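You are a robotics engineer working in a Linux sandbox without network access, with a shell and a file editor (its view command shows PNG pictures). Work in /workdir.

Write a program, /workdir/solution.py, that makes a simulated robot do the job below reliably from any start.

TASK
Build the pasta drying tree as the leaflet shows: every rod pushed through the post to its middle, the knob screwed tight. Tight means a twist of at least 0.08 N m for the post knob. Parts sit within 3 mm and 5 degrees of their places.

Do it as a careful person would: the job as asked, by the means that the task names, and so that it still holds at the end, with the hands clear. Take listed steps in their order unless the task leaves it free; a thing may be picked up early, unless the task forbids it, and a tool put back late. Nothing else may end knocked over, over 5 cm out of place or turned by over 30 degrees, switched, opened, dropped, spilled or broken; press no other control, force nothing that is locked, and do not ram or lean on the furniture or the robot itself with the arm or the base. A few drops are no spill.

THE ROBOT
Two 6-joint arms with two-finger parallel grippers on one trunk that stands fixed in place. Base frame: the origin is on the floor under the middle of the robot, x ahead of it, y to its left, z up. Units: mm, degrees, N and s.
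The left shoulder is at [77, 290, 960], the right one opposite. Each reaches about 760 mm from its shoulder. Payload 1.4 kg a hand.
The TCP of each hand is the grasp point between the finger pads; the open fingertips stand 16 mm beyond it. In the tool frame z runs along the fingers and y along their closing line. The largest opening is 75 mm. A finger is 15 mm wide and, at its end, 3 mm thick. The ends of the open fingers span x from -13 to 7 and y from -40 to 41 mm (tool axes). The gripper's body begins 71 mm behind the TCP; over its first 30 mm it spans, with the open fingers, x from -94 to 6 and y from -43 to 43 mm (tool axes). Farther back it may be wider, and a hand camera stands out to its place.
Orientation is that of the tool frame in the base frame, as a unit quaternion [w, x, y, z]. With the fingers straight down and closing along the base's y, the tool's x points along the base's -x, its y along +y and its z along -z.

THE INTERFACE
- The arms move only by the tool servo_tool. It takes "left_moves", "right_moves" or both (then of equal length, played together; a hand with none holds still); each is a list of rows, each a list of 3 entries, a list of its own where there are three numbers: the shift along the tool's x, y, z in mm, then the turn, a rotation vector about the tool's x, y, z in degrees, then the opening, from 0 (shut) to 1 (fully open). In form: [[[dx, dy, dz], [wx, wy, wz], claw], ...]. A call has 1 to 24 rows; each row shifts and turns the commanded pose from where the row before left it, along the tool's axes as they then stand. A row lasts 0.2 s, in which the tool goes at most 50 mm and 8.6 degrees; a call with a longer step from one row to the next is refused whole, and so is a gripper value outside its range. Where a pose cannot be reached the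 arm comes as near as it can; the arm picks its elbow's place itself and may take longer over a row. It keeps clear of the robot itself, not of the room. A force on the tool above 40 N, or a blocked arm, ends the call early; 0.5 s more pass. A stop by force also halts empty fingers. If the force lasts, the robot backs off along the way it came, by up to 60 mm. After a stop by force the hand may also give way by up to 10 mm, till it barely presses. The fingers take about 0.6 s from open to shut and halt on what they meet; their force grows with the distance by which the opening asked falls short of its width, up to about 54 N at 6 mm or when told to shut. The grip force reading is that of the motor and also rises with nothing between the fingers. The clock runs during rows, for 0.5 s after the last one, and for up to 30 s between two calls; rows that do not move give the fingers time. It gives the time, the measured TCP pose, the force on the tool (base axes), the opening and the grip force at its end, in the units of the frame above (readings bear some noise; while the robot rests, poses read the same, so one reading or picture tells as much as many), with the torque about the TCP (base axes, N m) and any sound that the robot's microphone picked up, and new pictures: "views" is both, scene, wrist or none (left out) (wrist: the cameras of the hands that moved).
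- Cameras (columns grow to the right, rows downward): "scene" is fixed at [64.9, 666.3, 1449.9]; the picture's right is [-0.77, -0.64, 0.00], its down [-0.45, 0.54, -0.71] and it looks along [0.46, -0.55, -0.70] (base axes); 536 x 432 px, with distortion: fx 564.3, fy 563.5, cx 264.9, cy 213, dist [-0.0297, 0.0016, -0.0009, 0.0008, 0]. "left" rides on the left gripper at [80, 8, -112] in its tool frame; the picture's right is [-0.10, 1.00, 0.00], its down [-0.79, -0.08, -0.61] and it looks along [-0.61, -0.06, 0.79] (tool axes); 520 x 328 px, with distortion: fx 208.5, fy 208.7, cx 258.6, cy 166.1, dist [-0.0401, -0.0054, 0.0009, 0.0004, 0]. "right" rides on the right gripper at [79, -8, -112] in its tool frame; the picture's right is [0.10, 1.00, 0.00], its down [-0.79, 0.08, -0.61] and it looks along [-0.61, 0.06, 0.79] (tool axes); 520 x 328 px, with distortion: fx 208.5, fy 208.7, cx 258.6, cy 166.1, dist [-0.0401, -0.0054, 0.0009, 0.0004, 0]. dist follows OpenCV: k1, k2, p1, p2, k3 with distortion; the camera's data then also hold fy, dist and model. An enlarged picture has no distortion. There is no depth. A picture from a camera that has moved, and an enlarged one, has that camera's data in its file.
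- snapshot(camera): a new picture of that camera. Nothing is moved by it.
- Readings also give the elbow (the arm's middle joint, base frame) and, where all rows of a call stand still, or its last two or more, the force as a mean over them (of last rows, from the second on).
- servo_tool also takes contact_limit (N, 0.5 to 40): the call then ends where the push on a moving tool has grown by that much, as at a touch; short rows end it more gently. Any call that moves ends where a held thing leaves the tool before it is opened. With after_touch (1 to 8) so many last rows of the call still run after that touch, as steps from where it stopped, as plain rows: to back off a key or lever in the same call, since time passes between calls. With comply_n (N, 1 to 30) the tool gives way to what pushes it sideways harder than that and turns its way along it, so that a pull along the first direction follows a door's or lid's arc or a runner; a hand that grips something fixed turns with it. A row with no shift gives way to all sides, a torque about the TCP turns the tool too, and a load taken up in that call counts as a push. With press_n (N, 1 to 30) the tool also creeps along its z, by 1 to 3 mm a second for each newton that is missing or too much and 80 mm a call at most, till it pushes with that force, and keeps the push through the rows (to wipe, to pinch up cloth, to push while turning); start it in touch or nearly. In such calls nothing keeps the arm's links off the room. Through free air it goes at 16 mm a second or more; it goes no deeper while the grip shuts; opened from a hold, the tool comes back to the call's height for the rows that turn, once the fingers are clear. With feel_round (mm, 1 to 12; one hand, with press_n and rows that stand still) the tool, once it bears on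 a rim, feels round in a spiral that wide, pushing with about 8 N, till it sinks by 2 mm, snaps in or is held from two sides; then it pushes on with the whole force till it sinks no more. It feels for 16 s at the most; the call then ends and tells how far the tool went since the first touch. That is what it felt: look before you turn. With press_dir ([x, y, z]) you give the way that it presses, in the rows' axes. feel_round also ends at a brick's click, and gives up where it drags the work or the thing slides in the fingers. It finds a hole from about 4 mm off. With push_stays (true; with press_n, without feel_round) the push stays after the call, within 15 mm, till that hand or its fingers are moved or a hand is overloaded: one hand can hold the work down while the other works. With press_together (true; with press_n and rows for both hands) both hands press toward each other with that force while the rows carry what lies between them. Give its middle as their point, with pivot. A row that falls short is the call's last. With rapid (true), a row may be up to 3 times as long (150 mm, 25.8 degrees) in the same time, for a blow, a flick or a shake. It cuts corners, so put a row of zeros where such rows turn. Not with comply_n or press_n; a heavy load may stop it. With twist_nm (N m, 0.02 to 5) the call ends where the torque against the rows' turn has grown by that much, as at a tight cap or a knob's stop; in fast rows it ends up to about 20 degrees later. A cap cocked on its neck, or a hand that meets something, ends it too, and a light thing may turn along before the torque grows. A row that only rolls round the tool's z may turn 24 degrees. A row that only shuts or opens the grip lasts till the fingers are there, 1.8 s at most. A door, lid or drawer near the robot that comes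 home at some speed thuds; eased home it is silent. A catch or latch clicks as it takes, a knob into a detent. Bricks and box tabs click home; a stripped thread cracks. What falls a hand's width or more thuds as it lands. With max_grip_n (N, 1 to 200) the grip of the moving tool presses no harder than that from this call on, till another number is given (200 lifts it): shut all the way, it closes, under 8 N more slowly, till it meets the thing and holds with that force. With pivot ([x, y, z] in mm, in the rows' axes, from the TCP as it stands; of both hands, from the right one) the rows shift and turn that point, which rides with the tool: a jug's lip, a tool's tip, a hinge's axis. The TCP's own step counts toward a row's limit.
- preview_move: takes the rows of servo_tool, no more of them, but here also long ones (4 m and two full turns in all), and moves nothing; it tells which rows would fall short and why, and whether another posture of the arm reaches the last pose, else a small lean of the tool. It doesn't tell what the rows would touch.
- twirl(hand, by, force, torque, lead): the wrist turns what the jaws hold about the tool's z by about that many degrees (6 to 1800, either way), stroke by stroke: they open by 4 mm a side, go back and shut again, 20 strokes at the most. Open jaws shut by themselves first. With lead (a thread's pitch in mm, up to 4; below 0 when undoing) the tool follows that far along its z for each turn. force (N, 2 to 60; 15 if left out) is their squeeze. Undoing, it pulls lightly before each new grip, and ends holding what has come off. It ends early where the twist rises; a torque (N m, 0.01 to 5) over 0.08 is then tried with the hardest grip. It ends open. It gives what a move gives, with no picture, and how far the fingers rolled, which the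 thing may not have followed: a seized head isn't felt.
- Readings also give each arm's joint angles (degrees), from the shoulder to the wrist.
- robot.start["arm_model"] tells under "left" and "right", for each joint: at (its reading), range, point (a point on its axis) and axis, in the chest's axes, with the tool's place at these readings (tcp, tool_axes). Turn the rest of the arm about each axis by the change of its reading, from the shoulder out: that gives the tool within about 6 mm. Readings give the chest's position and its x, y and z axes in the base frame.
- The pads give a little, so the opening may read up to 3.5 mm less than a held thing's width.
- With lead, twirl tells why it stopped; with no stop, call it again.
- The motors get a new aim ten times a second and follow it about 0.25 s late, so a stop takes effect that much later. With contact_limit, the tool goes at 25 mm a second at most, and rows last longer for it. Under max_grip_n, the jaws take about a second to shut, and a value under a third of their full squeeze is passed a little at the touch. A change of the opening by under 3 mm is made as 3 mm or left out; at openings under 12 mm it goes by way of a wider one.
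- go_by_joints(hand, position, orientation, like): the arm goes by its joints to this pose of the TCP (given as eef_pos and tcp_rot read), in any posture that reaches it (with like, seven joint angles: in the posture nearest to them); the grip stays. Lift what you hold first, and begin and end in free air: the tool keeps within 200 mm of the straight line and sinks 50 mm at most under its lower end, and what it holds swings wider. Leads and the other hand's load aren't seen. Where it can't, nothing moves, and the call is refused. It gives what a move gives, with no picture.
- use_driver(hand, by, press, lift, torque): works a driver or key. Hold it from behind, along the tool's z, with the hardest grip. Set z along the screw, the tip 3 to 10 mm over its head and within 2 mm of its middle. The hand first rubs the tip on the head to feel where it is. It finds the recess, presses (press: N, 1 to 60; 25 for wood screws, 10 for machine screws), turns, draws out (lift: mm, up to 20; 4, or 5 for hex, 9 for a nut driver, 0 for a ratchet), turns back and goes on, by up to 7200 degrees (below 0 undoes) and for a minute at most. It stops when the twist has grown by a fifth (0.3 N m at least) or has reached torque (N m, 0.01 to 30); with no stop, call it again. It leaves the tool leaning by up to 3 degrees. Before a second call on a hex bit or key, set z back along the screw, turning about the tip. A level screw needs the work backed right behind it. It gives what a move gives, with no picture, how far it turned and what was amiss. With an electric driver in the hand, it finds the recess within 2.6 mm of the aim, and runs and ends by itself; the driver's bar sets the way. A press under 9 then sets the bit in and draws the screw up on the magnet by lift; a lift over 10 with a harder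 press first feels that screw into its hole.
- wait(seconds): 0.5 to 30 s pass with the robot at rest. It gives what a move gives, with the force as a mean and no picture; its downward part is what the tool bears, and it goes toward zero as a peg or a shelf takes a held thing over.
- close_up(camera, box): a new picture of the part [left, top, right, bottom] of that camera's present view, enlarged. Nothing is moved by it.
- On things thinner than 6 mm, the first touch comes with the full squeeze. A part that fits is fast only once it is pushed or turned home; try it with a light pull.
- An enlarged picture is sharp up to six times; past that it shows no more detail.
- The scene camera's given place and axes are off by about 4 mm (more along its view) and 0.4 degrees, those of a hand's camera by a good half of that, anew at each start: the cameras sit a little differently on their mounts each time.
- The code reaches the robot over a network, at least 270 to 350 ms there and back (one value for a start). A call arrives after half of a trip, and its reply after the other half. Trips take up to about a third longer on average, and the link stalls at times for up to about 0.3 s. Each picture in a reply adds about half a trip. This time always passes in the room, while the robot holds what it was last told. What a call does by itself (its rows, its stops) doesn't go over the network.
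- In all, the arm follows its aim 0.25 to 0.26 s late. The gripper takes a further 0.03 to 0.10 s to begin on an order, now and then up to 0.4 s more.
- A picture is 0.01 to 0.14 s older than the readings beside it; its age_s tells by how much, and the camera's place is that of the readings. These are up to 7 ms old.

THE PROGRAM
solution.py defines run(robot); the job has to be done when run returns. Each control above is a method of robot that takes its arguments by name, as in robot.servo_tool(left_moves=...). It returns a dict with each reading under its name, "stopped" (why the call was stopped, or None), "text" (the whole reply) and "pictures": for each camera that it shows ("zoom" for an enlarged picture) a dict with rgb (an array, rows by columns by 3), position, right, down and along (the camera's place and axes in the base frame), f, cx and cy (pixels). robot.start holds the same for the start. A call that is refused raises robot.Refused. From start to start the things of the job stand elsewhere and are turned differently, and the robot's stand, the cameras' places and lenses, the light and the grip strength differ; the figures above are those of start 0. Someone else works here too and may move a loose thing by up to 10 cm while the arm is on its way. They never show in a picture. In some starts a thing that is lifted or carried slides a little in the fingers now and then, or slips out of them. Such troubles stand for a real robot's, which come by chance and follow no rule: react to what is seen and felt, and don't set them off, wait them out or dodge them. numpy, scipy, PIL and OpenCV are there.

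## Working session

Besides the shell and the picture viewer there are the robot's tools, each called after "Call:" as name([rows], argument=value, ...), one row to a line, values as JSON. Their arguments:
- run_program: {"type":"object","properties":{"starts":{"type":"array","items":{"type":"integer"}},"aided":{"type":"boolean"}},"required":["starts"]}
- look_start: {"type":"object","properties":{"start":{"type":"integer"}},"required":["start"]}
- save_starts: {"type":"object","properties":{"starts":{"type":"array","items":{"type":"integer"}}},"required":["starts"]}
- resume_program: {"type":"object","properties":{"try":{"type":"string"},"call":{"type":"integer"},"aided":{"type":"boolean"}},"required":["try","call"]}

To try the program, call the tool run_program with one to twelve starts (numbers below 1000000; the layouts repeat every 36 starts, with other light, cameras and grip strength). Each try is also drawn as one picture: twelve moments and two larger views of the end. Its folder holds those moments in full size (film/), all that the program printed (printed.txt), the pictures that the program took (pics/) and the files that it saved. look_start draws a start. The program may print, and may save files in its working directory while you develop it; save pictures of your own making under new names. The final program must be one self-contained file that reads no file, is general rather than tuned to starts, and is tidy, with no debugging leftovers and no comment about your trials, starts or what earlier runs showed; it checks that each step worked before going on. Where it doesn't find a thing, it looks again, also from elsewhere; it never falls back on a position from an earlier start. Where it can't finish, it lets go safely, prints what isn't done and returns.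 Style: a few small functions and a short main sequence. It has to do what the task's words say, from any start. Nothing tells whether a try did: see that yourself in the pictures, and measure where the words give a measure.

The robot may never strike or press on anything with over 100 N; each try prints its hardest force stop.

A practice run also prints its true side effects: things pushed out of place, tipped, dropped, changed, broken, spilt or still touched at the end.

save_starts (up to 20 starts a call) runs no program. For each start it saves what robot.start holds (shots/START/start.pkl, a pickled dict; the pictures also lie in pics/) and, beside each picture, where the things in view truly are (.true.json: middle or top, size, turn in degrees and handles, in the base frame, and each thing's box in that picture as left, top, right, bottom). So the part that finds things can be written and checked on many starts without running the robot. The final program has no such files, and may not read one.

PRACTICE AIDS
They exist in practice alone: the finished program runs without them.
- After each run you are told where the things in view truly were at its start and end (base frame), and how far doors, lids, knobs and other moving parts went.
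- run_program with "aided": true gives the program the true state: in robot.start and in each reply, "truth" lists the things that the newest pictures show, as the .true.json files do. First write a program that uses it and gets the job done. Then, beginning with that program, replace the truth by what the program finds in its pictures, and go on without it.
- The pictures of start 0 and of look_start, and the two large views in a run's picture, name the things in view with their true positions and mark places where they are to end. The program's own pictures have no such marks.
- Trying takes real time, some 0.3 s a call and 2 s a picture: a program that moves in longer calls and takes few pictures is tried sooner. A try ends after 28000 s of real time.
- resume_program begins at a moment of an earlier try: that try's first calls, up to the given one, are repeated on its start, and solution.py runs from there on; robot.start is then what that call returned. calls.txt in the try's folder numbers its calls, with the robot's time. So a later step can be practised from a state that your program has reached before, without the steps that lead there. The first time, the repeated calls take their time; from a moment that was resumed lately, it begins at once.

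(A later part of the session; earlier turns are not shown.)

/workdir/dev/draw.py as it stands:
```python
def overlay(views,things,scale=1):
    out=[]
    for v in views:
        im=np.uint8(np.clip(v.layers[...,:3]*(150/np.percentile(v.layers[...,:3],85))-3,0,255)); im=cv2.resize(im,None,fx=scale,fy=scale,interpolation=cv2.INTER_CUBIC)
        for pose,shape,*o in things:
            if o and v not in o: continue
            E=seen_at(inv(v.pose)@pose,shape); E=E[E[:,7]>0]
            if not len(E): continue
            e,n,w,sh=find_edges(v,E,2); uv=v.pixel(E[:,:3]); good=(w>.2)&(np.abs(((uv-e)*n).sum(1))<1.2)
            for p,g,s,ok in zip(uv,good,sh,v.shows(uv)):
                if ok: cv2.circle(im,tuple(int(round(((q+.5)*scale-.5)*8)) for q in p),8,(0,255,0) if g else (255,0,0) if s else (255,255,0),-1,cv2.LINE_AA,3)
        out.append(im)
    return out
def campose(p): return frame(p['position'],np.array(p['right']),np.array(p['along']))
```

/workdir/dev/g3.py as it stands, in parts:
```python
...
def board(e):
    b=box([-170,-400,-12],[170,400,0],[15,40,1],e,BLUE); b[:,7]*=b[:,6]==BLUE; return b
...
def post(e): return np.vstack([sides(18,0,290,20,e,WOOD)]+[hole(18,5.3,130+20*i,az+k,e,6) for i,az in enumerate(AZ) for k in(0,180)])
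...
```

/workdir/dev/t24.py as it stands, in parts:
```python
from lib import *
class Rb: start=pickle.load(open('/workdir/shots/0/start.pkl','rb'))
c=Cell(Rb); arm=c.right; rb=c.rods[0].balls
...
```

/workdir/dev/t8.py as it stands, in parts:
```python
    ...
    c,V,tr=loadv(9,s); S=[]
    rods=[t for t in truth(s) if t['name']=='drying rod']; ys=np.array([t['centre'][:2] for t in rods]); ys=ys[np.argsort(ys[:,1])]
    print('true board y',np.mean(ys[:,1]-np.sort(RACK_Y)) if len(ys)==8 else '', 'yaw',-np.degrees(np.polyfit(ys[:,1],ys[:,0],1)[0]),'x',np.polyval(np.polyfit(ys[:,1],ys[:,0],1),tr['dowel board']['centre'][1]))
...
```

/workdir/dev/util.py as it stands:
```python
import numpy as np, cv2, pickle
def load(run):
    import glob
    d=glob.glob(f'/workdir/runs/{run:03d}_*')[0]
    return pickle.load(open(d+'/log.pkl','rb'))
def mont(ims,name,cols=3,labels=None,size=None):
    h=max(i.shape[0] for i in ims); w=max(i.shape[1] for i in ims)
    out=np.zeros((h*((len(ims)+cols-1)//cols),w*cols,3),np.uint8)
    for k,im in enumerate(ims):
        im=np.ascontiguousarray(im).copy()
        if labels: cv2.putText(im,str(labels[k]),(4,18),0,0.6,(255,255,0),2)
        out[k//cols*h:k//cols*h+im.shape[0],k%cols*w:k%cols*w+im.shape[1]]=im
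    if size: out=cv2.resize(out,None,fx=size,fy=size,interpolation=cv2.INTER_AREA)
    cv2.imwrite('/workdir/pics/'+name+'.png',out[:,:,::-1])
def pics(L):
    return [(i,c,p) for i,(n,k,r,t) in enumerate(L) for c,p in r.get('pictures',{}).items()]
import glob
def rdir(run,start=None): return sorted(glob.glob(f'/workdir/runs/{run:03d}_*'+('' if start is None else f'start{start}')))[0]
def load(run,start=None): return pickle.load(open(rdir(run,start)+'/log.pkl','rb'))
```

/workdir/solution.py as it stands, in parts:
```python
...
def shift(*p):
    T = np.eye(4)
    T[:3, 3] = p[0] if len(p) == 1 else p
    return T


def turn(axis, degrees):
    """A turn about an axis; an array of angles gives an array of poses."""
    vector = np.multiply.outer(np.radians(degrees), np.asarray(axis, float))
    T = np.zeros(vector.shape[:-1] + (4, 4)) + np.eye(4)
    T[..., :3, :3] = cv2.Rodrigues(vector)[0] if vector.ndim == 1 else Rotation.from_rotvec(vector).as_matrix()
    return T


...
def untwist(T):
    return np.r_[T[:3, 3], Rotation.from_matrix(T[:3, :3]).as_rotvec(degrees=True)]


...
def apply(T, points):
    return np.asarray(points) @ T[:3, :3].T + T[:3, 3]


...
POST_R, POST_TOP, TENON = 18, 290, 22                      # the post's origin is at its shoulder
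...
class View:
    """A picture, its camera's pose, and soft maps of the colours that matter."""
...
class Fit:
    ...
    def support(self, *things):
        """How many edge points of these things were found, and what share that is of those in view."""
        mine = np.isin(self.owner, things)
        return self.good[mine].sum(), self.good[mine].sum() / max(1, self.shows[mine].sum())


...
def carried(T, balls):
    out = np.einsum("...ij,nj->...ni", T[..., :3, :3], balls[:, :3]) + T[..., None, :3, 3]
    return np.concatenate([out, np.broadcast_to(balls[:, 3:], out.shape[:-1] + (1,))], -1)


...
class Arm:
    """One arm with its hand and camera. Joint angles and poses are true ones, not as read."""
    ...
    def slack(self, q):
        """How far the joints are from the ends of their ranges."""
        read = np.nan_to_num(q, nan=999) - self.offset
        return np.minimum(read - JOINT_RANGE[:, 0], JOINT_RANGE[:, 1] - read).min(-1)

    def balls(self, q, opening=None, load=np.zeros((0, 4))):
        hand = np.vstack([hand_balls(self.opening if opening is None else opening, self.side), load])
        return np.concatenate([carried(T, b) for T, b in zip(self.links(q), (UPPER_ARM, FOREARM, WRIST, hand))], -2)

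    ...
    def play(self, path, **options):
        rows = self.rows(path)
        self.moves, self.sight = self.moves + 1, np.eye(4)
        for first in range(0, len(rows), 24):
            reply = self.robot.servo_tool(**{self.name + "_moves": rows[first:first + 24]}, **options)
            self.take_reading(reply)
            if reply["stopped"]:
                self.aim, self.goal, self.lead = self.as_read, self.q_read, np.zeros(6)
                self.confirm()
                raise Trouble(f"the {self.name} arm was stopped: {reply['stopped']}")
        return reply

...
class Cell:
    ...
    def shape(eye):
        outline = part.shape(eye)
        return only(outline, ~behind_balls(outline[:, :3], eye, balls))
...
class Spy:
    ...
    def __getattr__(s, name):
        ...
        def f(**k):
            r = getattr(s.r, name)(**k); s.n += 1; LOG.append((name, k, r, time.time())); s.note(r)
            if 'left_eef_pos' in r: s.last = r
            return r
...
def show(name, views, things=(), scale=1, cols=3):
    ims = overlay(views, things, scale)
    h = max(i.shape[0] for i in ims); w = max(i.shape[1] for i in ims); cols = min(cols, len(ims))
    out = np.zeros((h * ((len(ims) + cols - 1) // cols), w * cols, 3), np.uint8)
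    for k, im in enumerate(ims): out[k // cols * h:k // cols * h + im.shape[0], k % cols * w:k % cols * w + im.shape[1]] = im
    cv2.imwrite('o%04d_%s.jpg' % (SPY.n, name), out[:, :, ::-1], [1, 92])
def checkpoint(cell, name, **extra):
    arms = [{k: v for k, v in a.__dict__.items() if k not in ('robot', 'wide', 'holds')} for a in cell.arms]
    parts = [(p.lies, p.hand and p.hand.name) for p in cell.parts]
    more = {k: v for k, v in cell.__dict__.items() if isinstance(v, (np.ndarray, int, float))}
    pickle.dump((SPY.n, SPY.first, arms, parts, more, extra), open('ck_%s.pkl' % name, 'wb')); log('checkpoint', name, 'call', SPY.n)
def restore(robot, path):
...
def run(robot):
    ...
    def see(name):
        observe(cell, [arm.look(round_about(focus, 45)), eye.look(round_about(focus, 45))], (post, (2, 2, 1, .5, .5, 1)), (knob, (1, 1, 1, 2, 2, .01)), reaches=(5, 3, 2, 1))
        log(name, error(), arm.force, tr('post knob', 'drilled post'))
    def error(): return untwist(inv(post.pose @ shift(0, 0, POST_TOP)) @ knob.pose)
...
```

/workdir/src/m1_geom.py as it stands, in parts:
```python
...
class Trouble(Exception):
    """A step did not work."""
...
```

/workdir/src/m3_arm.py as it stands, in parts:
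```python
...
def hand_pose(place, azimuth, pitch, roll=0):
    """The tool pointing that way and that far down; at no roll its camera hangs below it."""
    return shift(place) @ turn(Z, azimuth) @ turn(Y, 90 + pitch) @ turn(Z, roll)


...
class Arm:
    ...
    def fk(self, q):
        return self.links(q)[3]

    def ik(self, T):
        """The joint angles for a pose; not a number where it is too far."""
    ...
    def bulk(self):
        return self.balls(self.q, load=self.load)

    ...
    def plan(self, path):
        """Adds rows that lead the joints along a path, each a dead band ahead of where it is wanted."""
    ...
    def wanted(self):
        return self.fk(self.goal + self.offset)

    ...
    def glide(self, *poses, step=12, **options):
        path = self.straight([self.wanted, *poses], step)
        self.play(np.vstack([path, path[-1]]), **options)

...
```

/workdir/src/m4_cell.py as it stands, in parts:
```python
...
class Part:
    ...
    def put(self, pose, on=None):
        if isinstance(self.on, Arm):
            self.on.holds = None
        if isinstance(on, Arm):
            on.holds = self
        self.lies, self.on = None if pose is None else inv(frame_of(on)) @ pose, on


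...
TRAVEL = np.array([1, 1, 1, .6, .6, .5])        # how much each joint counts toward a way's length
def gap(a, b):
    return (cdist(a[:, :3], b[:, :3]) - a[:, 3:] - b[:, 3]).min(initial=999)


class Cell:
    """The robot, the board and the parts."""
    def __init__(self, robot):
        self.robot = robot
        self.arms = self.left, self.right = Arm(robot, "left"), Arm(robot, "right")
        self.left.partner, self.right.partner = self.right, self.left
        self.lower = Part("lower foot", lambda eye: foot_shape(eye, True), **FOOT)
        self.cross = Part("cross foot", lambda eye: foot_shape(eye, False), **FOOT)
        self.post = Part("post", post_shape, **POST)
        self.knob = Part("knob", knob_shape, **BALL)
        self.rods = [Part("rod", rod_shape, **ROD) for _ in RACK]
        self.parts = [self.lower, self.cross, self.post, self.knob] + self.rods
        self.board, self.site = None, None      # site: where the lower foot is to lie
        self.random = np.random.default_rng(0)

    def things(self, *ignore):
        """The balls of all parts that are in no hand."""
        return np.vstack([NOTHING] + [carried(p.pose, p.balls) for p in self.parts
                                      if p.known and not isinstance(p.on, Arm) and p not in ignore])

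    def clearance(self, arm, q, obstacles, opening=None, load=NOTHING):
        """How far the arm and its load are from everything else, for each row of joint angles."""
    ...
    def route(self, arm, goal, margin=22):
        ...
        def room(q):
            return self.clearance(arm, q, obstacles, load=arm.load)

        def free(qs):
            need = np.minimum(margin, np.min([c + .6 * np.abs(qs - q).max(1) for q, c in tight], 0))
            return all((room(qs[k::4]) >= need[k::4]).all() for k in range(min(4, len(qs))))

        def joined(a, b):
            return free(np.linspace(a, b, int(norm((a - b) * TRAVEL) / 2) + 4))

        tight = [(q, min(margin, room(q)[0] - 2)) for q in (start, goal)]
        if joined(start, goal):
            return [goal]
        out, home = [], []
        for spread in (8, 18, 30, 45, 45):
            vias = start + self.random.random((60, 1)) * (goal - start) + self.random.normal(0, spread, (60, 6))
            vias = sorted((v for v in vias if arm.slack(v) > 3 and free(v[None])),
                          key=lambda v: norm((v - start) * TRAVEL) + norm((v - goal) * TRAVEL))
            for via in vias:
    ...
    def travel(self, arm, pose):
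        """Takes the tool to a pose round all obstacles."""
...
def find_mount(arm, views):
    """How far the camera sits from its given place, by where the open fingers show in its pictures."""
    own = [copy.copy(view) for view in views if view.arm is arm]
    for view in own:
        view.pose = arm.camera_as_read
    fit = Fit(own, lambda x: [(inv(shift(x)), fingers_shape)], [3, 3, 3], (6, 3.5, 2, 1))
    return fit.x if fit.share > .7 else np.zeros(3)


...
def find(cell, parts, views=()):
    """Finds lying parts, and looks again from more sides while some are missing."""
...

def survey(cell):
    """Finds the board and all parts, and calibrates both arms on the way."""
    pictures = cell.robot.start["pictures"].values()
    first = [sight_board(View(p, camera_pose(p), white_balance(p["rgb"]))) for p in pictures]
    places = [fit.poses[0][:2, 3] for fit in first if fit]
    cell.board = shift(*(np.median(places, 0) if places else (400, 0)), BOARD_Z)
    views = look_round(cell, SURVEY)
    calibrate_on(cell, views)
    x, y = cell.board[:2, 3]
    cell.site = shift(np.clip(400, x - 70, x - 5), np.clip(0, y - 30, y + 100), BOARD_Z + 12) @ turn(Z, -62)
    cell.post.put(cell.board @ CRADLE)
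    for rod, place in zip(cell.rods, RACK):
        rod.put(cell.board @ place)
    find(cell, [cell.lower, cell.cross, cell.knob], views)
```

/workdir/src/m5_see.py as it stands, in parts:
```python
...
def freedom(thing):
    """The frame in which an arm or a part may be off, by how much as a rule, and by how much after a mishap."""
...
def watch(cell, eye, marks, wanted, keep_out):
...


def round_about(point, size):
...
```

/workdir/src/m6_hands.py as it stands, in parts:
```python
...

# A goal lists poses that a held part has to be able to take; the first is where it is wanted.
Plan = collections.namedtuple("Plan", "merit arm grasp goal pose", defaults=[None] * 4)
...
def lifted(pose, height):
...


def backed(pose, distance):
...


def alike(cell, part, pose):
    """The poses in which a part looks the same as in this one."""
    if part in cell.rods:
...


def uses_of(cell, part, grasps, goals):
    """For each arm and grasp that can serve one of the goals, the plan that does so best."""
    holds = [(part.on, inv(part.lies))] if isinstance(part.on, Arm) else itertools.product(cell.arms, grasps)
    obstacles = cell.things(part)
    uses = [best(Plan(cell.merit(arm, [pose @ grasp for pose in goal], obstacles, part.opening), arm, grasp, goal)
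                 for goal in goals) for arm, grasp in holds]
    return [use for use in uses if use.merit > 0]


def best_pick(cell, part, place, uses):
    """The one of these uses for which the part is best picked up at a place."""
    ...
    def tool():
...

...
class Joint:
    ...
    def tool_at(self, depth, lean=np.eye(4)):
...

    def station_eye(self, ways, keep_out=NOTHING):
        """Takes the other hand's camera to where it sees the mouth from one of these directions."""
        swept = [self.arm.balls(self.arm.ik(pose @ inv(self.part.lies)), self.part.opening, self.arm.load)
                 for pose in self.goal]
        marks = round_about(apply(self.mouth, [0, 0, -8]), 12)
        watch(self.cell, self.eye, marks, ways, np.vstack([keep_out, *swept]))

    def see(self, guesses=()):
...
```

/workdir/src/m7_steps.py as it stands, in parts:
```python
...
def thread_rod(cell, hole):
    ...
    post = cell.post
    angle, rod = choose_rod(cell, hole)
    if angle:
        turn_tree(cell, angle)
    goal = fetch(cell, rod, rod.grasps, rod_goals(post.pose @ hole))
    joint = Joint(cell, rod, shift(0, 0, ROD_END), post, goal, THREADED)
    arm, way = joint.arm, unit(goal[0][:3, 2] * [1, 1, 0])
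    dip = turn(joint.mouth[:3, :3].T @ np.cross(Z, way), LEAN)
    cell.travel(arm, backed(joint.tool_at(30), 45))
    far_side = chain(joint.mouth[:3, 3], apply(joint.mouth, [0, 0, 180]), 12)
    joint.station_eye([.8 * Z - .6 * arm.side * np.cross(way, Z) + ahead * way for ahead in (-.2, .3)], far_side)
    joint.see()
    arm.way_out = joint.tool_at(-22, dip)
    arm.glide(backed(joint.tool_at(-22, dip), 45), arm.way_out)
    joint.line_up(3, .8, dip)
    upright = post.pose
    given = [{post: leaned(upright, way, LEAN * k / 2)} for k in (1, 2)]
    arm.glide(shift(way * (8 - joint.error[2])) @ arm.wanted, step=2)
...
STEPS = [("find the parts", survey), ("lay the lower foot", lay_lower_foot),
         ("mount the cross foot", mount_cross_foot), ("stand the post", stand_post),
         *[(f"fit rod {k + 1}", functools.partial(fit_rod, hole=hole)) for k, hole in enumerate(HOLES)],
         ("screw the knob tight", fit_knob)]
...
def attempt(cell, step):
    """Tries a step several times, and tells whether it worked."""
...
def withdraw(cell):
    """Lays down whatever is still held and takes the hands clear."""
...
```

```bash
cd /workdir; sed -i 's/\bbest(/best_of(/g' src/m6_hands.py src/m7_steps.py
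cp dev/harness.py old/harness.py; cp dev/lib.py old/lib.py
cat > dev/harness.py <<'E'


# ---------------------------------------------------------------- dev harness
import pickle, time, traceback, os
np.set_printoptions(precision=1, suppress=True, linewidth=220)
cv2.setNumThreads(1)
def log(*a): print('[%d]' % SPY.n, *a, file=open('log.txt', 'a'))
def record(*a): pickle.dump(a, open('rec.pkl', 'ab'))
class Spy:
    def __init__(s, robot, n=0):
        global SPY
        SPY = s; s.__dict__.update(r=robot, start=robot.start, first=robot.start, Refused=robot.Refused, n=n, last=robot.start, truth=[], pics=0, t0=time.time())
        s.note(robot.start)
    def note(s, r):
        new = r.get('truth') or []
        if new:
            names = {t['name'] for t in new}
            s.truth = new + [t for t in s.truth if t['name'] not in names]
    def __getattr__(s, name):
        if name.startswith('__'): raise AttributeError(name)
        def f(**k):
            r = getattr(s.r, name)(**k); s.n += 1; s.note(r)
            for p in r.get('pictures', {}).values(): p['index'] = s.pics; s.pics += 1
            record('call', s.n, name, k, {a: b for a, b in r.items() if a != 'pictures'})
            if 'left_eef_pos' in r:
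                s.last = r
                more = [l for l in r['text'].split('\n') if l.strip() and not l.startswith(('left_', 'right_', 'chest', 't:'))]
                if more and name == 'servo_tool': log('   said', more)
            return r
        return f
NAMES = dict(post='drilled post', knob='post knob', rod='drying rod')
def truth(part):
    T = [t for t in SPY.truth if t['name'] == NAMES.get(part.name, part.name)]
    if not T: return ''
    mid = apply(part.pose, [0, 0, dict(post=140, knob=19).get(part.name, 0)]) if part.known else np.zeros(3)
    t = min(T, key=lambda t: norm(t['centre'] - mid))
    return 'true %s y%d t%d err %s' % (np.array(t['centre'], int), t['yaw'], t['tilt'], (mid - t['centre']).round(0))
def snap(cell):
    def ref(o): return None if o is None else o.name if isinstance(o, Arm) else cell.parts.index(o)
    arms = [{k: v for k, v in a.__dict__.items() if k not in ('robot', 'wide', 'holds', 'partner')} for a in cell.arms]
    more = {k: v for k, v in cell.__dict__.items() if isinstance(v, (np.ndarray, int, float))}
    return arms, [(p.lies, ref(p.on)) for p in cell.parts], more
def unsnap(cell, state):
    arms, parts, more = state
    for a, d in zip(cell.arms, arms): a.__dict__.update(d); a.holds = None
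    for p, (lies, on) in zip(cell.parts, parts):
        p.lies, p.on = lies, None if on is None else getattr(cell, on) if isinstance(on, str) else cell.parts[on]
        if isinstance(on, str): p.on.holds = p
    cell.__dict__.update(more)
_look = Arm.look
def look(self, at=None):
    v = _look(self, at); v.index = SPY.pics - 1; return v
Arm.look = look
_observe = observe
def observe(cell, views, *parts, guesses=()):
    ix = cell.parts.index
    record('observe', SPY.n, snap(cell), [(v.index, v.arm.name, v.pose, v.q_read, v.zoom) for v in views], [ix(p) for p in parts], [{ix(p): T for p, T in g.items()} for g in guesses], SPY.truth)
    _observe(cell, views, *parts, guesses=guesses)
    log('     ', ' | '.join(p.name + ' ' + truth(p) for p in parts if truth(p))) if SPY.truth else 0
def noted(views, fit, start, scores):
    txt = []
    for thing, pose in fit.state.items():
        pivot = freedom(thing)[0]
        txt.append('%s %s' % (thing.name[:5], untwist(inv(pivot) @ pose @ inv(start[thing]) @ pivot)))
    log('  obs', ' '.join(txt), ' '.join('%d/%d' % fit.support(k) for k in range(len(fit.pairs))), scores[:16])
    show('obs', views, fit.things)
def show(name, views, things=(), scale=1, cols=3):
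    ims = overlay(views, things, scale)
    h = max(i.shape[0] for i in ims); w = max(i.shape[1] for i in ims); cols = min(cols, len(ims))
    out = np.zeros((h * ((len(ims) + cols - 1) // cols), w * cols, 3), np.uint8)
    for k, im in enumerate(ims): out[k // cols * h:k // cols * h + im.shape[0], k % cols * w:k % cols * w + im.shape[1]] = im
    cv2.imwrite('o%04d_%s.jpg' % (SPY.n, name), out[:, :, ::-1], [1, 88])
def checkpoint(cell, name, **extra):
    pickle.dump((SPY.n, SPY.first, snap(cell), extra), open('ck_%s.pkl' % name, 'wb'))
    log('=== checkpoint', name, 'call', SPY.n, 't', SPY.last['t'], 'real', int(time.time() - SPY.t0), 'cpu', int(time.process_time()))
def restore(robot, path):
    n, first, state, extra = pickle.load(open('/workdir/runs/' + path, 'rb'))
    spy = Spy(robot, n); spy.__dict__.update(start=first, first=first); cell = Cell(spy); unsnap(cell, state)
    record('start', first)
    return cell, extra
def fresh(robot):
    record('start', robot.start)
    return Cell(Spy(robot))
def guarded(f):
    def run(robot):
        try: f(robot)
        except Exception: log('CRASH', traceback.format_exc())
    return run
def go(robot, resume=None, last=99):
    cell, x = restore(robot, resume) if resume else (fresh(robot), dict(step=0))
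    for k, (name, step) in list(enumerate(STEPS))[x['step']:last + 1]:
        checkpoint(cell, str(k), step=k); log('=== STEP', k, name)
        if not attempt(cell, step):
            log('=== FAILED', name); print('FAILED', name); break
    else:
        checkpoint(cell, str(k + 1), step=k + 1); log('=== DONE')
    withdraw(cell)
E
cat > dev/mk.sh <<'E'
#!/bin/bash
# mk.sh 'resume=..., last=...' [experiment.py] : sources + harness -> solution.py
cd /workdir; cat src/m*.py dev/draw.py dev/harness.py > solution.py
if [ -n "$2" ]; then cat dev/$2 >> solution.py; else printf '@guarded\ndef run(robot): go(robot, %s)\n' "$1" >> solution.py; fi
python3 -c "import ast;ast.parse(open('solution.py').read())" && wc -l solution.py
E
cat > dev/lib.py <<'E'
import glob,pickle,json,os,sys
from util import *
for f in sorted(glob.glob('/workdir/src/m*.py'))+['/workdir/dev/draw.py','/workdir/dev/harness.py']: exec(compile(open(f).read(),f,'exec'))
def log(*a): print('[%d]'%SPY.n,*a)
def record(*a): pass
def start_truth(s):
    T={}
    for c in ['scene','left','right']:
        for t in json.load(open(f'/workdir/shots/{s}/pics/000_{c}.true.json'))['things']: T[(t['name'],tuple(t['centre']))]=t
    return list(T.values())
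def true_board(s):
    T=start_truth(s); b=[t for t in T if t['name']=='dowel board'][0]
    ys=np.array([t['centre'][:2] for t in T if t['name']=='drying rod']); return shift(*b['centre'][:2],752)@turn(Z,-np.degrees(np.polyfit(ys[:,1],ys[:,0],1)[0]))
class Still:
    Refused=type('Refused',(Exception,),{})
    def __init__(s,start): s.start=start
def records(run,start=None):
    f=open(rdir(run,start)+'/rec.pkl','rb'); out=[]
    while True:
        try: out.append(pickle.load(f))
        except EOFError: return out
class Tape:
    """offline access to the observations of a run"""
    def __init__(s,run,start=None):
        s.dir=rdir(run,start); R=records(run,start); s.calls={r[1]:r[2:] for r in R if r[0]=='call'}
        s.obs={r[1]:r[2:] for r in R if r[0]=='observe'}
        s.files=sorted((f for f in glob.glob(s.dir+'/pics/*.png') if not os.path.basename(f).startswith('000_')),key=lambda f:int(os.path.basename(f).split('_')[0]))
        os.makedirs('/tmp/off',exist_ok=True); os.chdir('/tmp/off')
        s.cell=Cell(Spy(Still([r for r in R if r[0]=='start'][0][1])))
    def picture(s,i):
        p=json.load(open(s.files[i][:-3]+'json')); p['rgb']=cv2.imread(s.files[i])[:,:,::-1].copy(); return p
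    def at(s,n):
        state,V,parts,guesses,SPY.truth=s.obs[n]; SPY.n=n; c=s.cell; unsnap(c,copy.deepcopy(state)); views=[]
        for i,name,pose,q,zoom in V:
            a=getattr(c,name); p=s.picture(i)
            if zoom<1.01: p.update(fy=a.wide.focal[1],dist=a.wide.dist)
            v=View(p,pose,a.balance,zoom); v.arm,v.q_read,v.index=a,q,i; views.append(v)
        return c,views,[c.parts[k] for k in parts],[{c.parts[k]:T for k,T in g.items()} for g in guesses]
E
cat > dev/dry.py <<'E'
# kinematic dry run of the planner: dry.py START...
from lib import *
import time
VERB='-v' in sys.argv
def log(*a):
    if VERB or a[0] in ('TROUBLE',): print(*a)
def play(self,path,**k):
    path=np.asarray(path); cell=CELL_; 
    if self.slack(path).min()<0: print('   slack',self.name,self.slack(path).min().round(1),traceback.extract_stack(limit=3)[0].name)
    other=self.partner.bulk(); g=min(gap(self.balls(q,load=self.load),other) for q in path[::3])
    if g<8: print('   near partner',round(g),traceback.extract_stack(limit=3)[0].name)
    self.goal=self.q_read=path[-1]-self.offset; STAT['rows']+=len(path); STAT['calls']+=1
Arm.play=play; Arm.confirm=lambda s:None; Arm.look=lambda s,at=None:STAT.update(pics=STAT['pics']+1)
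def set_fingers(s,o,**k):
    s.opening=o; s.width=o
    if o==0: s.width=min((p for p in CELL_.parts if p.known),key=lambda p:gap(carried(p.pose,p.balls),np.r_[s.tool[:3,3],0][None])).width-1
Arm.set_fingers=set_fingers
def observe(cell,views,*parts,guesses=()):
    if cell.knob in parts and cell.knob.on is cell.post:
        cell.knob.lies=shift(0,0,POST_TOP); cell.post.lies=cell.post.lies@turn(Z,-30)
_tt=turn_tree
def turn_tree(cell,angle): STAT['turns'].append(angle); _tt(cell,angle)
_sa=set_aside
def set_aside(cell,part,*a): STAT['aside'].append(part.name); _sa(cell,part,*a)
_f=fetch
def fetch(cell,part,g,goals):
    goal=_f(cell,part,g,goals); a=part.on
    STAT['merits'].append('%s%d'%(a.name[0],uses_of(cell,part,g,[goal])[0].merit)); return goal
for s in [int(a) for a in sys.argv[1:] if a!='-v']:
    t0=time.time(); STAT=dict(rows=0,calls=0,pics=0,turns=[],aside=[],merits=[])
    cell=CELL_=Cell(Spy(Still(pickle.load(open(f'/workdir/shots/{s}/start.pkl','rb'))))); SPY.truth=[]
    cell.board=true_board(s); x,y=cell.board[:2,3]
    lay_out(cell)
    T={t['name']:t for t in start_truth(s)}
    for p,n in ((cell.lower,'lower foot'),(cell.cross,'cross foot'),(cell.knob,'post knob')):
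        t=T.get(n,dict(centre=[x-100,y-100,771],yaw=0)); p.put(shift(t['centre'])@turn(Z,t['yaw'])@shift(0,0,-19*(p is cell.knob)))
    for name,step in STEPS[1:]:
        log('==',name)
        if not attempt(cell,step): print('FAILED',name); break
    withdraw(cell)
    print(s,cell.board[:2,3].round(),int(time.time()-t0),'s',STAT,flush=True)
E
python3 - <<'E'
p='/workdir/src/m4_cell.py'; s=open(p).read()
a=s.index('    x, y = cell.board[:2, 3]\n    cell.site'); b=s.index('    find(cell, [cell.lower')
body=s[a:b]
s=s[:a]+'    lay_out(cell)\n'+s[b:]
s=s.replace('def survey(cell):','def lay_out(cell):\n    """Chooses the site of the tree, and notes the places that the board has for the post and the rods."""\n'+body+'\n\ndef survey(cell):')
open(p,'w').write(s)
E
cd dev; timeout 500 python3 dry.py -v 0 2>&1 | grep -v "by readings\|joint\|offset" | cut -c1-250 | tail -70
```

```text
Traceback (most recent call last):
  File "/workdir/dev/dry.py", line 31, in <module>
    cell=CELL_=Cell(Spy(Still(pickle.load(open(f'/workdir/shots/{s}/start.pkl','rb'))))); SPY.truth=[]
                                                                                          ^^^
NameError: name 'SPY' is not defined. Did you mean: 'Spy'?
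```

```bash
cd /workdir/dev; sed -i "s|^from lib import \*|exec(open('/workdir/dev/lib.py').read())|" dry.py; sed -i "1s|.*|import glob,pickle,json,os,sys; sys.path.insert(0,'/workdir/dev')|" lib.py; timeout 500 python3 dry.py -v 0 2>&1 | grep -v "by readings\|joint\|offset" | cut -c1-250 | tail -70
```

```text
  File "/workdir/src/m4_cell.py", line 127, in route
    raise Trouble(f"no free way for the {arm.name} arm")
Trouble: no free way for the right arm

choose [(31, 0)]
fetch rod right 30.7 [ -6.8   0.   81.8 142.8  -0.  109.6]
no free way for the right arm
TROUBLE no free way for the right arm Traceback (most recent call last):
  File "/workdir/src/m7_steps.py", line 200, in fit_rod
    centre_rod(cell, *thread_rod(cell, hole))
                      ~~~~~~~~~~^^^^^^^^^^^^
  File "/workdir/src/m7_steps.py", line 119, in thread_rod
    ~~~~~~~~~~~^^^^^^^^^^^^^^^^^^^^^^^^^^^^^^^^^^^^
  File "/workdir/src/m4_cell.py", line 135, in travel
    arm.sweep(*self.route(arm, goal))
               ~~~~~~~~~~^^^^^^^^^^^
  File "/workdir/src/m4_cell.py", line 127, in route
    raise Trouble(f"no free way for the {arm.name} arm")
Trouble: no free way for the right arm

choose [(31, 0)]
fetch rod right 30.7 [ -6.8   0.   81.8 142.8  -0.  109.6]
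no free way for the right arm
TROUBLE no free way for the right arm Traceback (most recent call last):
  File "/workdir/src/m7_steps.py", line 200, in fit_rod
    centre_rod(cell, *thread_rod(cell, hole))
                      ~~~~~~~~~~^^^^^^^^^^^^
  File "/workdir/src/m7_steps.py", line 119, in thread_rod
    ~~~~~~~~~~~^^^^^^^^^^^^^^^^^^^^^^^^^^^^^^^^^^^^
  File "/workdir/src/m4_cell.py", line 135, in travel
    arm.sweep(*self.route(arm, goal))
               ~~~~~~~~~~^^^^^^^^^^^
  File "/workdir/src/m4_cell.py", line 127, in route
    raise Trouble(f"no free way for the {arm.name} arm")
Trouble: no free way for the right arm

choose [(31, 0)]
fetch rod right 30.7 [ -6.8   0.   81.8 142.8  -0.  109.6]
no free way for the right arm
TROUBLE no free way for the right arm Traceback (most recent call last):
  File "/workdir/src/m7_steps.py", line 200, in fit_rod
    centre_rod(cell, *thread_rod(cell, hole))
                      ~~~~~~~~~~^^^^^^^^^^^^
  File "/workdir/src/m7_steps.py", line 119, in thread_rod
    ~~~~~~~~~~~^^^^^^^^^^^^^^^^^^^^^^^^^^^^^^^^^^^^
  File "/workdir/src/m4_cell.py", line 135, in travel
    arm.sweep(*self.route(arm, goal))
               ~~~~~~~~~~^^^^^^^^^^^
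  File "/workdir/src/m4_cell.py", line 127, in route
    raise Trouble(f"no free way for the {arm.name} arm")
Trouble: no free way for the right arm

choose [(31, 0)]
fetch rod right 30.7 [ -6.8   0.   81.8 142.8  -0.  109.6]
no free way for the right arm
TROUBLE no free way for the right arm Traceback (most recent call last):
  File "/workdir/src/m7_steps.py", line 200, in fit_rod
    centre_rod(cell, *thread_rod(cell, hole))
                      ~~~~~~~~~~^^^^^^^^^^^^
  File "/workdir/src/m7_steps.py", line 119, in thread_rod
    ~~~~~~~~~~~^^^^^^^^^^^^^^^^^^^^^^^^^^^^^^^^^^^^
  File "/workdir/src/m4_cell.py", line 135, in travel
    arm.sweep(*self.route(arm, goal))
               ~~~~~~~~~~^^^^^^^^^^^
  File "/workdir/src/m4_cell.py", line 127, in route
    raise Trouble(f"no free way for the {arm.name} arm")
Trouble: no free way for the right arm

FAILED fit rod 1
0 [484.  43.] 11 s {'rows': 559, 'calls': 49, 'pics': 59, 'turns': [], 'aside': ['knob', 'rod'], 'merits': ['l29', 'l29', 'l4', 'r30', 'r30', 'r30', 'r30', 'r30', 'r30']}
```

```bash
cd /workdir/dev; sed -i "s|    if VERB or a\[0\] in ('TROUBLE',): print(\*a)|    if a[0]=='TROUBLE': print(a[1],[l.split(' in ')[-1] for l in a[2].split(chr(10)) if 'File' in l])\n    elif VERB: print(*a)|" dry.py
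cat > /tmp/t.py <<'E'
sys_argv=__import__('sys').argv
src=open('/workdir/dev/dry.py').read()
a=src.index('for s in [int')
exec(src[:a])
_r=Cell.route
def route(self,arm,goal,margin=22):
    try: return _r(self,arm,goal,margin)
    except Trouble:
        ob=np.vstack([self.things(),arm.partner.bulk()])
        print('q',arm.q,goal,arm.tool[:3,3],arm.fk(goal)[:3,3])
        qs=np.linspace(arm.q,goal,12)
        print(self.clearance(arm,qs,ob,load=arm.load), self.clearance(arm,qs,ob), self.clearance(arm,qs,NOTHING,load=arm.load),self.clearance(arm,qs,self.things(),load=arm.load)); raise SystemExit
Cell.route=route
exec(src[a:])
E
python3 /tmp/t.py 0
```

```text
q [ 23.7  26.4 108.6  31.3  96.1  23.6] [ 57.9  14.1 147.2 -51.5 103.2 -79.9] [ 400.  -151.1  821.8] [356.1  21.3 919.2]
[ 48.1  47.9  38.   28.6  15.5   5.8  -6.6 -22.   -9.   -2.3   8.9  15.9] [48.1 56.3 49.2 28.6 15.5  5.8  5.5 15.4  2.  -2.3 10.3 29.3] [ 59.9  54.3  48.3  45.6  46.5  51.6  60.8  74.4  92.  100.9  83.5  63.9] [ 48.1  47.9  38.   28.6  15.5   5.8  -6.6 -22.   -9.   -2.3   8.9  15.9]
```

```bash
cd /workdir; python3 - <<'E'
p='/workdir/src/m4_cell.py'; s=open(p).read()
a=s.index("        tight = [(q, min(margin"); b=s.index('        raise Trouble(f"no free way')
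s=s[:a]+'''        def nearest(ways, q):
            return min(ways, key=lambda way: norm((way[-1] - q) * TRAVEL))

        def shortened(way):
            ahead = next(k for k in range(len(way) - 1, 0, -1) if k == 1 or joined(way[0], way[k]))
            return [way[ahead]] + (shortened(way[ahead:]) if ahead < len(way) - 1 else [])

        tight = [(q, min(margin, room(q)[0] - 2)) for q in (start, goal)]
        if joined(start, goal):
            return [goal]
        out, home = [[start]], [[goal]]         # ways that lead away from either end
        for k in range(1200):
            aim = start + self.random.random() * (goal - start) + self.random.normal(0, min(40, 10 + k / 6), 6)
            ways = (out, home)[k % 2]
            way = nearest(ways, aim)
            via = way[-1] + (aim - way[-1]) * min(1, 18 / norm((aim - way[-1]) * TRAVEL))
            if arm.slack(via) > 3 and joined(way[-1], via):
                ways.append(way + [via])
                first, second = nearest(out, via), nearest(home, via)
                if joined(first[-1], second[-1]):
                    return shortened(first + second[::-1])
'''+s[b:]
open(p,'w').write(s)
p='/workdir/src/m7_steps.py'; s=open(p).read()
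s=s.replace('''    cell.travel(arm, backed(joint.tool_at(30), 45))
''','''    cell.travel(arm, backed(joint.tool_at(-22, dip), 45))
    arm.glide(backed(joint.tool_at(30, dip), 45))
''')
open(p,'w').write(s)
E
cd dev; timeout 500 python3 dry.py -v 0 2>&1 | grep -v "by readings\|joint\|offset" | cut -c1-250 | tail -70
```

```text
== lay the lower foot
fetch lower foot left 29.7 [  45.     0.     9.  -173.9    0.    46.6]
== mount the cross foot
fetch cross foot left 29.7 [ 45.   0.   9.   0. 150.   0.]
   seated [-0. -0. 26.  0. -0. -0.]
== stand the post
fetch post left 3.0 [  5.9   5.3  69.4 112.7  43.3 -94.6]
   seated [ 0. -0. 24.  0.  0.  0.]
== fit rod 1
choose [(20, 0), (24, 0), (16, -6), (19, -6), (15, 6), (19, 6), (18, -12), (19, -12), (14, 12), (18, 12), (18, -18), (18, -18), (18, 18), (18, -24), (18, -24), (17, 24), (17, -30), (17, -30), (4, 30), (17, 30), (17, -36), (16, -36), (12, 36), (17, 36
fetch rod right 24.4 [ -6.8   0.   81.8 142.8   0.  109.6]
== fit rod 2
choose [(24, 0), (4, 0), (19, -6), (9, -6), (19, 6), (18, -12), (9, -12), (18, 12), (18, -18), (10, -18), (18, 18), (17, -24), (17, -24), (17, 24), (17, -30), (17, -30), (17, 30), (5, 30), (15, -36), (16, -36), (16, 36), (7, 36), (6, -42), (16, -42),
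fetch rod left 24.5 [ -6.8   0.   81.8 142.8   0.  109.6]
== fit rod 3
choose [(7, 0), (25, 0), (2, -6), (19, -6), (2, 6), (19, 6), (19, -12), (4, 12), (19, 12), (18, -18), (11, 18), (18, 18), (17, -24), (12, 24), (17, 24), (0, -30), (17, -30), (12, 30), (13, 30), (13, -36), (15, -36), (13, 36), (13, 36), (12, -42), (14
fetch rod right 24.6 [ -6.8   0.   81.8 142.8   0.  109.6]
== fit rod 4
choose [(24, 0), (15, 0), (19, -6), (9, -6), (19, 6), (19, 6), (18, -12), (7, -12), (18, 12), (18, 12), (18, -18), (-2, -18), (18, 18), (18, 18), (17, -24), (17, 24), (17, 24), (17, -30), (17, 30), (17, 30), (16, -36), (15, 36), (16, 36), (16, -42), 
fetch rod left 24.5 [ -6.8   0.   81.8 142.8   0.  109.6]
== fit rod 5
choose [(24, 0), (19, -6), (19, 6), (-2, -12), (18, -12), (7, 12), (18, 12), (9, -18), (18, -18), (13, 18), (18, 18), (8, -24), (17, -24), (13, 24), (17, 24), (8, -30), (17, -30), (12, 30), (17, 30), (9, -36), (16, -36), (16, 36), (16, 36), (16, -42)
fetch rod right 24.0 [ -6.8   0.   81.8 142.8   0.  109.6]
== fit rod 6
choose [(24, 0), (19, -6), (19, 6), (18, -12), (19, 12), (-2, 12), (18, -18), (18, 18), (8, 18), (17, -24), (18, 24), (7, 24), (17, -30), (-3, -30), (17, 30), (17, 30), (16, -36), (6, -36), (17, 36), (16, 36), (16, -42), (6, -42), (16, 42), (16, 42),
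fetch rod left 24.1 [ -6.8   0.   81.8 142.8   0.  109.6]
== fit rod 7
choose [(20, 0), (19, -6), (15, 6), (19, -12), (14, 12), (18, -18), (-4, 18), (18, -24), (17, -30), (17, -36), (16, -42), (15, -48), (15, -54), (13, -60), (12, -66), (-3, 66), (10, -72), (-4, 72), (10, -78), (-4, 78), (6, -84), (-2, 84), (5, 90)]
fetch rod right 20.2 [ -6.1   0.   83.5 155.9   0.   90. ]
== fit rod 8
choose [(25, 0), (19, -6), (19, 6), (18, -12), (19, 12), (13, -18), (18, 18), (12, -24), (18, 24), (-3, -30), (17, 30), (16, 36), (16, 42), (16, 48), (15, 54), (15, 60), (14, 66), (14, 72), (-7, -78), (13, 78), (7, -84), (12, 84), (7, 90)]
fetch rod right 24.6 [ -6.8   0.   81.8 142.8   0.  109.6]
   near partner 4 travel
   near partner 4 thread_rod
   near partner 8 travel
== screw the knob tight
fetch knob left 26.6 [  0.   0.  24.   0. 132.   0.]
reach_top left -10 -60 22.6
   knob 0.0 tree turned -30.0
   knob 0.0 tree turned -30.0
0 [484.  43.] 25 s {'rows': 2779, 'calls': 226, 'pics': 361, 'turns': [], 'aside': ['knob'], 'merits': ['l29', 'l29', 'l4', 'r30', 'l31', 'r32', 'l31', 'r26', 'l27', 'r20', 'r32', 'l25']}
```

```bash
cd /workdir; python3 - <<'E'
p='/workdir/src/m6_hands.py'; s=open(p).read()
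s=s.replace('''# A goal lists poses that a held part has to be able to take; the first is where it is wanted.''','''# A goal lists the poses that a held part has to go through: where it is wanted, a free one before that, and more.''')
s=s.replace('''    holds = [(part.on, inv(part.lies))] if isinstance(part.on, Arm) else itertools.product(cell.arms, grasps)
    obstacles = cell.things(part)
    uses = [best_of(Plan(cell.merit(arm, [pose @ grasp for pose in goal], obstacles, part.opening), arm, grasp, goal)
                 for goal in goals) for arm, grasp in holds]
''','''    def plan(arm, grasp, goal):
        merit = cell.merit(arm, [pose @ grasp for pose in goal], obstacles, part.opening)
        if merit > 0:
            load = carried(inv(grasp), part.balls)
            merit = min(merit, cell.merit(arm, [goal[1] @ grasp], obstacles, part.opening, load))
        return Plan(merit, arm, grasp, goal)

    obstacles = cell.things(part)
    holds = [(part.on, inv(part.lies))] if isinstance(part.on, Arm) else itertools.product(cell.arms, grasps)
    uses = [best_of(plan(arm, grasp, goal) for goal in goals) for arm, grasp in holds]
''')
s=s.replace('''        swept = [self.arm.balls(self.arm.ik(pose @ inv(self.part.lies)), self.part.opening, self.arm.load)
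                 for pose in self.goal]
        marks = round_about(apply(self.mouth, [0, 0, -8]), 12)
        watch(self.cell, self.eye, marks, ways, np.vstack([keep_out, *swept]))
''','''        q = [self.arm.ik(backed(pose @ inv(self.part.lies), d)) for pose in self.goal for d in (0, 50)]
        swept = [self.arm.balls(q, self.part.opening) for q in q if np.isfinite(q).all()]
        marks = round_about(apply(self.mouth, [0, 0, -8]), 12)
        watch(self.cell, self.eye, marks, ways, np.vstack([keep_out, carried(self.goal[0], self.part.balls), *swept]))
''')
open(p,'w').write(s)
E
cat > /tmp/t.py <<'E'
src=open('/workdir/dev/dry.py').read()
exec(src[:src.index('for s in [int')])
cell=Cell(Spy(Still(pickle.load(open(f'/workdir/shots/0/start.pkl','rb')))))
post=cell.post
for s in (16,1,7,6,2,0,3,15):
    cell.board=true_board(s); lay_out(cell)
    print(s,cell.board[:2,3].round(),cell.site[:2,3].round())
    for h in (68,):
      for arm in cell.arms:
        row=[]
        for a in range(-42,43,6):
            ms=[(best_pick(cell,post,post.pose,[Plan(40,arm,turn(Z,a)@hand_pose([0,0,h],180,l)@shift(0,0,-8))]).merit-4)/.9 for l in (-10,0,10,20)]
            row.append('%3d/%3d'%(max(ms),(-10,0,10,20)[np.argmax(ms)]) if max(ms)>0 else '   .   ')
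        print('  pick',arm.name[0],*row)
    site=cell.site; row=[]
    for yaw in range(-100,-20,10):
        cell.lower.put(shift(site[:3,3])@turn(Z,yaw)); cell.cross.put(cell.lower.pose@turn(Z,90))
        goals=[[pose,lifted(pose,47)] for pose in alike(cell,post,cell.lower.pose@shift(0,0,12))]
        p=best_pick(cell,post,post.pose,uses_of(cell,post,post.grasps,goals)); row.append('%d:%d'%(yaw,p.merit))
    print('  ',row); cell.lower.put(None); cell.cross.put(None)
E
python3 /tmp/t.py
```

```text
16 [326. -81.] [321.   0.]
  pick l    .       .       .       .       .       .       .     15/-10  26/-10  30/-10  25/-10  19/-10  13/-10   8/-10   4/-10
  pick r    .       .       .       .       .       .       .       .       .       .       .       .       .       .       .   
   ['-100:-11', '-90:-21', '-80:-6', '-70:-1', '-60:2', '-50:7', '-40:10', '-30:10']
1 [334.  14.] [329.   0.]
  pick l    .       .       .       .       .       .     10/-10  23/-10  32/-10  30/-10  25/-10  19/-10  13/-10   8/-10   4/-10
  pick r    .       .       .       .       .       .       .       .       .       .       .       .       .       .       .   
   ['-100:15', '-90:10', '-80:1', '-70:-25', '-60:-15', '-50:2', '-40:12', '-30:17']
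7 [ 373. -114.] [368. -14.]
  pick l    .       .       .       .       .       .       .       .       .       .     25/-10  19/-10  13/-10   8/-10   4/-10
  pick r    .       .       .       .       .      1/ 20   2/ 20   2/ 20   1/ 20   1/ 20   1/ 20   2/ 20   2/ 20   3/ 20   2/ 20
   ['-100:1', '-90:2', '-80:1', '-70:1', '-60:3', '-50:7', '-40:0', '-30:0']
6 [389.  11.] [384.   0.]
  pick l    .       .       .       .       .       .       .      8/-10  23/-10  30/-10  25/-10  19/-10  13/-10   8/-10   4/-10
  pick r    .       .       .       .       .       .       .       .       .       .       .       .       .       .       .   
   ['-100:18', '-90:12', '-80:6', '-70:2', '-60:0', '-50:4', '-40:11', '-30:15']
2 [434.  11.] [400.   0.]
  pick l    .       .       .       .       .       .       .       .       .     24/-10  25/-10  19/-10  13/-10   8/-10   4/-10
  pick r    .       .       .       .       .       .       .       .       .       .       .       .       .       .       .   
   ['-100:15', '-90:8', '-80:4', '-70:2', '-60:4', '-50:7', '-40:12', '-30:15']
0 [484.  43.] [414.  13.]
  pick l    .       .       .       .       .       .       .       .       .       .     14/-10  19/-10  13/-10   8/-10   4/-10
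  pick r    .       .       .       .       .       .       .       .       .       .       .       .       .       .       .   
   ['-100:12', '-90:6', '-80:3', '-70:2', '-60:3', '-50:7', '-40:10', '-30:12']
3 [521.  73.] [451.  43.]
  pick l    .       .       .       .       .       .       .       .       .       .       .     15/-10  13/-10   8/-10   4/-10
  pick r    .       .       .       .       .       .       .       .       .       .       .       .       .       .       .   
   ['-100:7', '-90:7', '-80:4', '-70:3', '-60:4', '-50:7', '-40:7', '-30:8']
15 [529.  14.] [459.   0.]
  pick l    .       .       .       .       .       .       .       .       .       .       .       .     11/-10   8/-10   4/-10
  pick r    .       .       .       .       .       .       .       .       .       .       .       .       .       .      2/ 20
   ['-100:3', '-90:3', '-80:3', '-70:3', '-60:3', '-50:4', '-40:5', '-30:4']
```

```bash
cat > /tmp/t.py <<'E'
src=open('/workdir/dev/dry.py').read()
exec(src[:src.index('for s in [int')])
cell=Cell(Spy(Still(pickle.load(open(f'/workdir/shots/0/start.pkl','rb')))))
post=cell.post
for s in (16,1,7,2,0,3,15):
    cell.board=true_board(s); lay_out(cell)
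    print(s,cell.board[:2,3].round(),cell.site[:2,3].round())
    site=cell.site
    for h in (68,80,92,110):
      G={(a,l):turn(Z,a)@hand_pose([0,0,h],180,l)@shift(0,0,-8) for a in range(6,43,6) for l in (-20,-10,0,10)}
      row=[]
      for yaw in range(-100,-10,15):
        cell.lower.put(shift(site[:3,3])@turn(Z,yaw)); cell.cross.put(cell.lower.pose@turn(Z,90))
        goals=[[pose,lifted(pose,47)] for pose in alike(cell,post,cell.lower.pose@shift(0,0,12))]
        U=uses_of(cell,post,G.values(),goals)
        p=best_pick(cell,post,post.pose,U); k=[k for k,g in G.items() if g is p.grasp]; row.append('%4d:%3d %-9s'%(yaw,p.merit,k[0] if k else ''))
      print('  h%3d'%h,*row); cell.lower.put(None); cell.cross.put(None)
E
python3 /tmp/t.py
```

```text
16 [326. -81.] [321.   0.]
  h 68 -100:-11 (18, 10)   -85:-88 (6, 10)    -70:-88 (6, 10)    -55:  3 (42, 10)   -40: 10 (30, 10)   -25:  4 (18, 10) 
  h 80 -100: -3 (18, 10)   -85:-88 (6, 10)    -70:-88 (6, 10)    -55:  6 (36, 10)   -40:  9 (24, 10)   -25:  1 (18, 10) 
  h 92 -100: -5 (24, 10)   -85:  1 (24, 10)   -70:  2 (42, 10)   -55:  7 (36, 10)   -40: 11 (24, 10)   -25: -4 (24, 10) 
  h110 -100: 10 (30, 10)   -85:  6 (30, 10)   -70:  7 (36, 10)   -55: 12 (30, 10)   -40:  9 (30, 10)   -25:  3 (30, 10) 
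1 [334.  14.] [329.   0.]
  h 68 -100: 15 (12, 10)   -85:  5 (6, 10)    -70:-88 (6, 10)    -55: -6 (36, 10)   -40: 12 (30, 10)   -25: 17 (18, 10) 
  h 80 -100: 18 (12, 10)   -85:  8 (6, 10)    -70:-16 (42, 10)   -55:  0 (30, 10)   -40: 12 (30, 10)   -25: 20 (18, 10) 
  h 92 -100: 20 (12, 10)   -85:  8 (12, 10)   -70:  2 (6, 10)    -55:  3 (30, 10)   -40: 13 (24, 10)   -25: 22 (18, 10) 
  h110 -100: 19 (18, 10)   -85:  5 (12, 10)   -70:  4 (12, 10)   -55:  9 (24, 10)   -40: 17 (24, 10)   -25: 22 (18, 10) 
7 [ 373. -114.] [368. -14.]
  h 68 -100:  0 (6, 10)    -85:  0 (6, 10)    -70:  1 (42, 10)   -55:  6 (36, 10)   -40:  0 (36, 10)   -25:  0 (18, 10) 
  h 80 -100:  2 (6, 10)    -85:  1 (42, 10)   -70:  3 (42, 10)   -55:  3 (42, 10)   -40:  2 (36, 10)   -25:  2 (24, 10) 
  h 92 -100:  4 (6, 10)    -85:  3 (42, 10)   -70:  3 (42, 10)   -55:  4 (42, 10)   -40:  3 (36, 10)   -25:  3 (30, 10) 
  h110 -100:  5 (6, 10)    -85:  4 (6, 10)    -70:  2 (42, 10)   -55:  4 (36, 10)   -40:  5 (36, 10)   -25:  6 (30, 10) 
2 [434.  11.] [400.   0.]
  h 68 -100: 15 (24, 10)   -85:  6 (24, 10)   -70:  2 (42, 10)   -55:  6 (36, 10)   -40: 12 (30, 10)   -25: 17 (24, 10) 
  h 80 -100: 17 (24, 10)   -85:  8 (24, 10)   -70:  5 (24, 10)   -55:  7 (36, 10)   -40: 12 (30, 10)   -25: 18 (24, 10) 
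  h 92 -100: 12 (30, 10)   -85:  9 (30, 10)   -70:  7 (30, 10)   -55:  9 (30, 10)   -40: 12 (30, 10)   -25: 12 (30, 10) 
  h110 -100: 13 (30, 10)   -85: 12 (30, 10)   -70: 12 (30, 10)   -55: 12 (30, 10)   -40: 13 (30, 10)   -25: 12 (30, 10) 
0 [484.  43.] [414.  13.]
  h 68 -100: 12 (30, 10)   -85:  4 (30, 10)   -70:  2 (42, 10)   -55:  5 (36, 10)   -40: 10 (30, 10)   -25: 13 (30, 10) 
  h 80 -100: 12 (30, 10)   -85:  7 (30, 10)   -70:  4 (30, 10)   -55:  7 (36, 10)   -40: 12 (30, 10)   -25: 13 (30, 10) 
  h 92 -100:  7 (36, 10)   -85:  7 (36, 10)   -70:  7 (36, 10)   -55:  7 (36, 10)   -40:  8 (36, 10)   -25:  8 (36, 10) 
  h110 -100:  8 (36, 10)   -85:  7 (36, 10)   -70:  7 (36, 10)   -55:  8 (36, 10)   -40:  9 (36, 10)   -25:  8 (36, 10) 
3 [521.  73.] [451.  43.]
  h 68 -100:  7 (36, 10)   -85:  5 (36, 10)   -70:  3 (36, 10)   -55:  5 (36, 10)   -40:  7 (36, 10)   -25:  8 (36, 10) 
  h 80 -100:  8 (36, 10)   -85:  7 (36, 10)   -70:  5 (36, 10)   -55:  7 (36, 10)   -40:  8 (36, 10)   -25:  8 (36, 10) 
  h 92 -100:  8 (36, 10)   -85:  7 (36, 10)   -70:  7 (36, 10)   -55:  7 (36, 10)   -40:  8 (36, 10)   -25:  8 (36, 10) 
  h110 -100:  4 (42, 10)   -85:  4 (42, 10)   -70:  3 (42, 10)   -55:  4 (42, 10)   -40:  5 (42, 10)   -25:  4 (42, 10) 
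15 [529.  14.] [459.   0.]
  h 68 -100:  3 (42, 10)   -85:  3 (42, 10)   -70:  3 (42, 10)   -55:  3 (42, 10)   -40:  5 (42, 10)   -25:  3 (42, 10) 
  h 80 -100:-86 (24, 10)   -85:-86 (6, 10)    -70:  0 (42, 10)   -55:  1 (42, 10)   -40:  1 (42, 10)   -25:  3 (42, 0)  
  h 92 -100:-86 (24, 10)   -85:-86 (12, 10)   -70:  0 (42, 10)   -55:  2 (42, 10)   -40:  2 (42, 10)   -25:  4 (42, 0)  
  h110 -100:-86 (24, 10)   -85:-86 (12, 10)   -70:  1 (42, 10)   -55:  3 (42, 10)   -40:  4 (42, 10)   -25:  4 (42, 0)  
```

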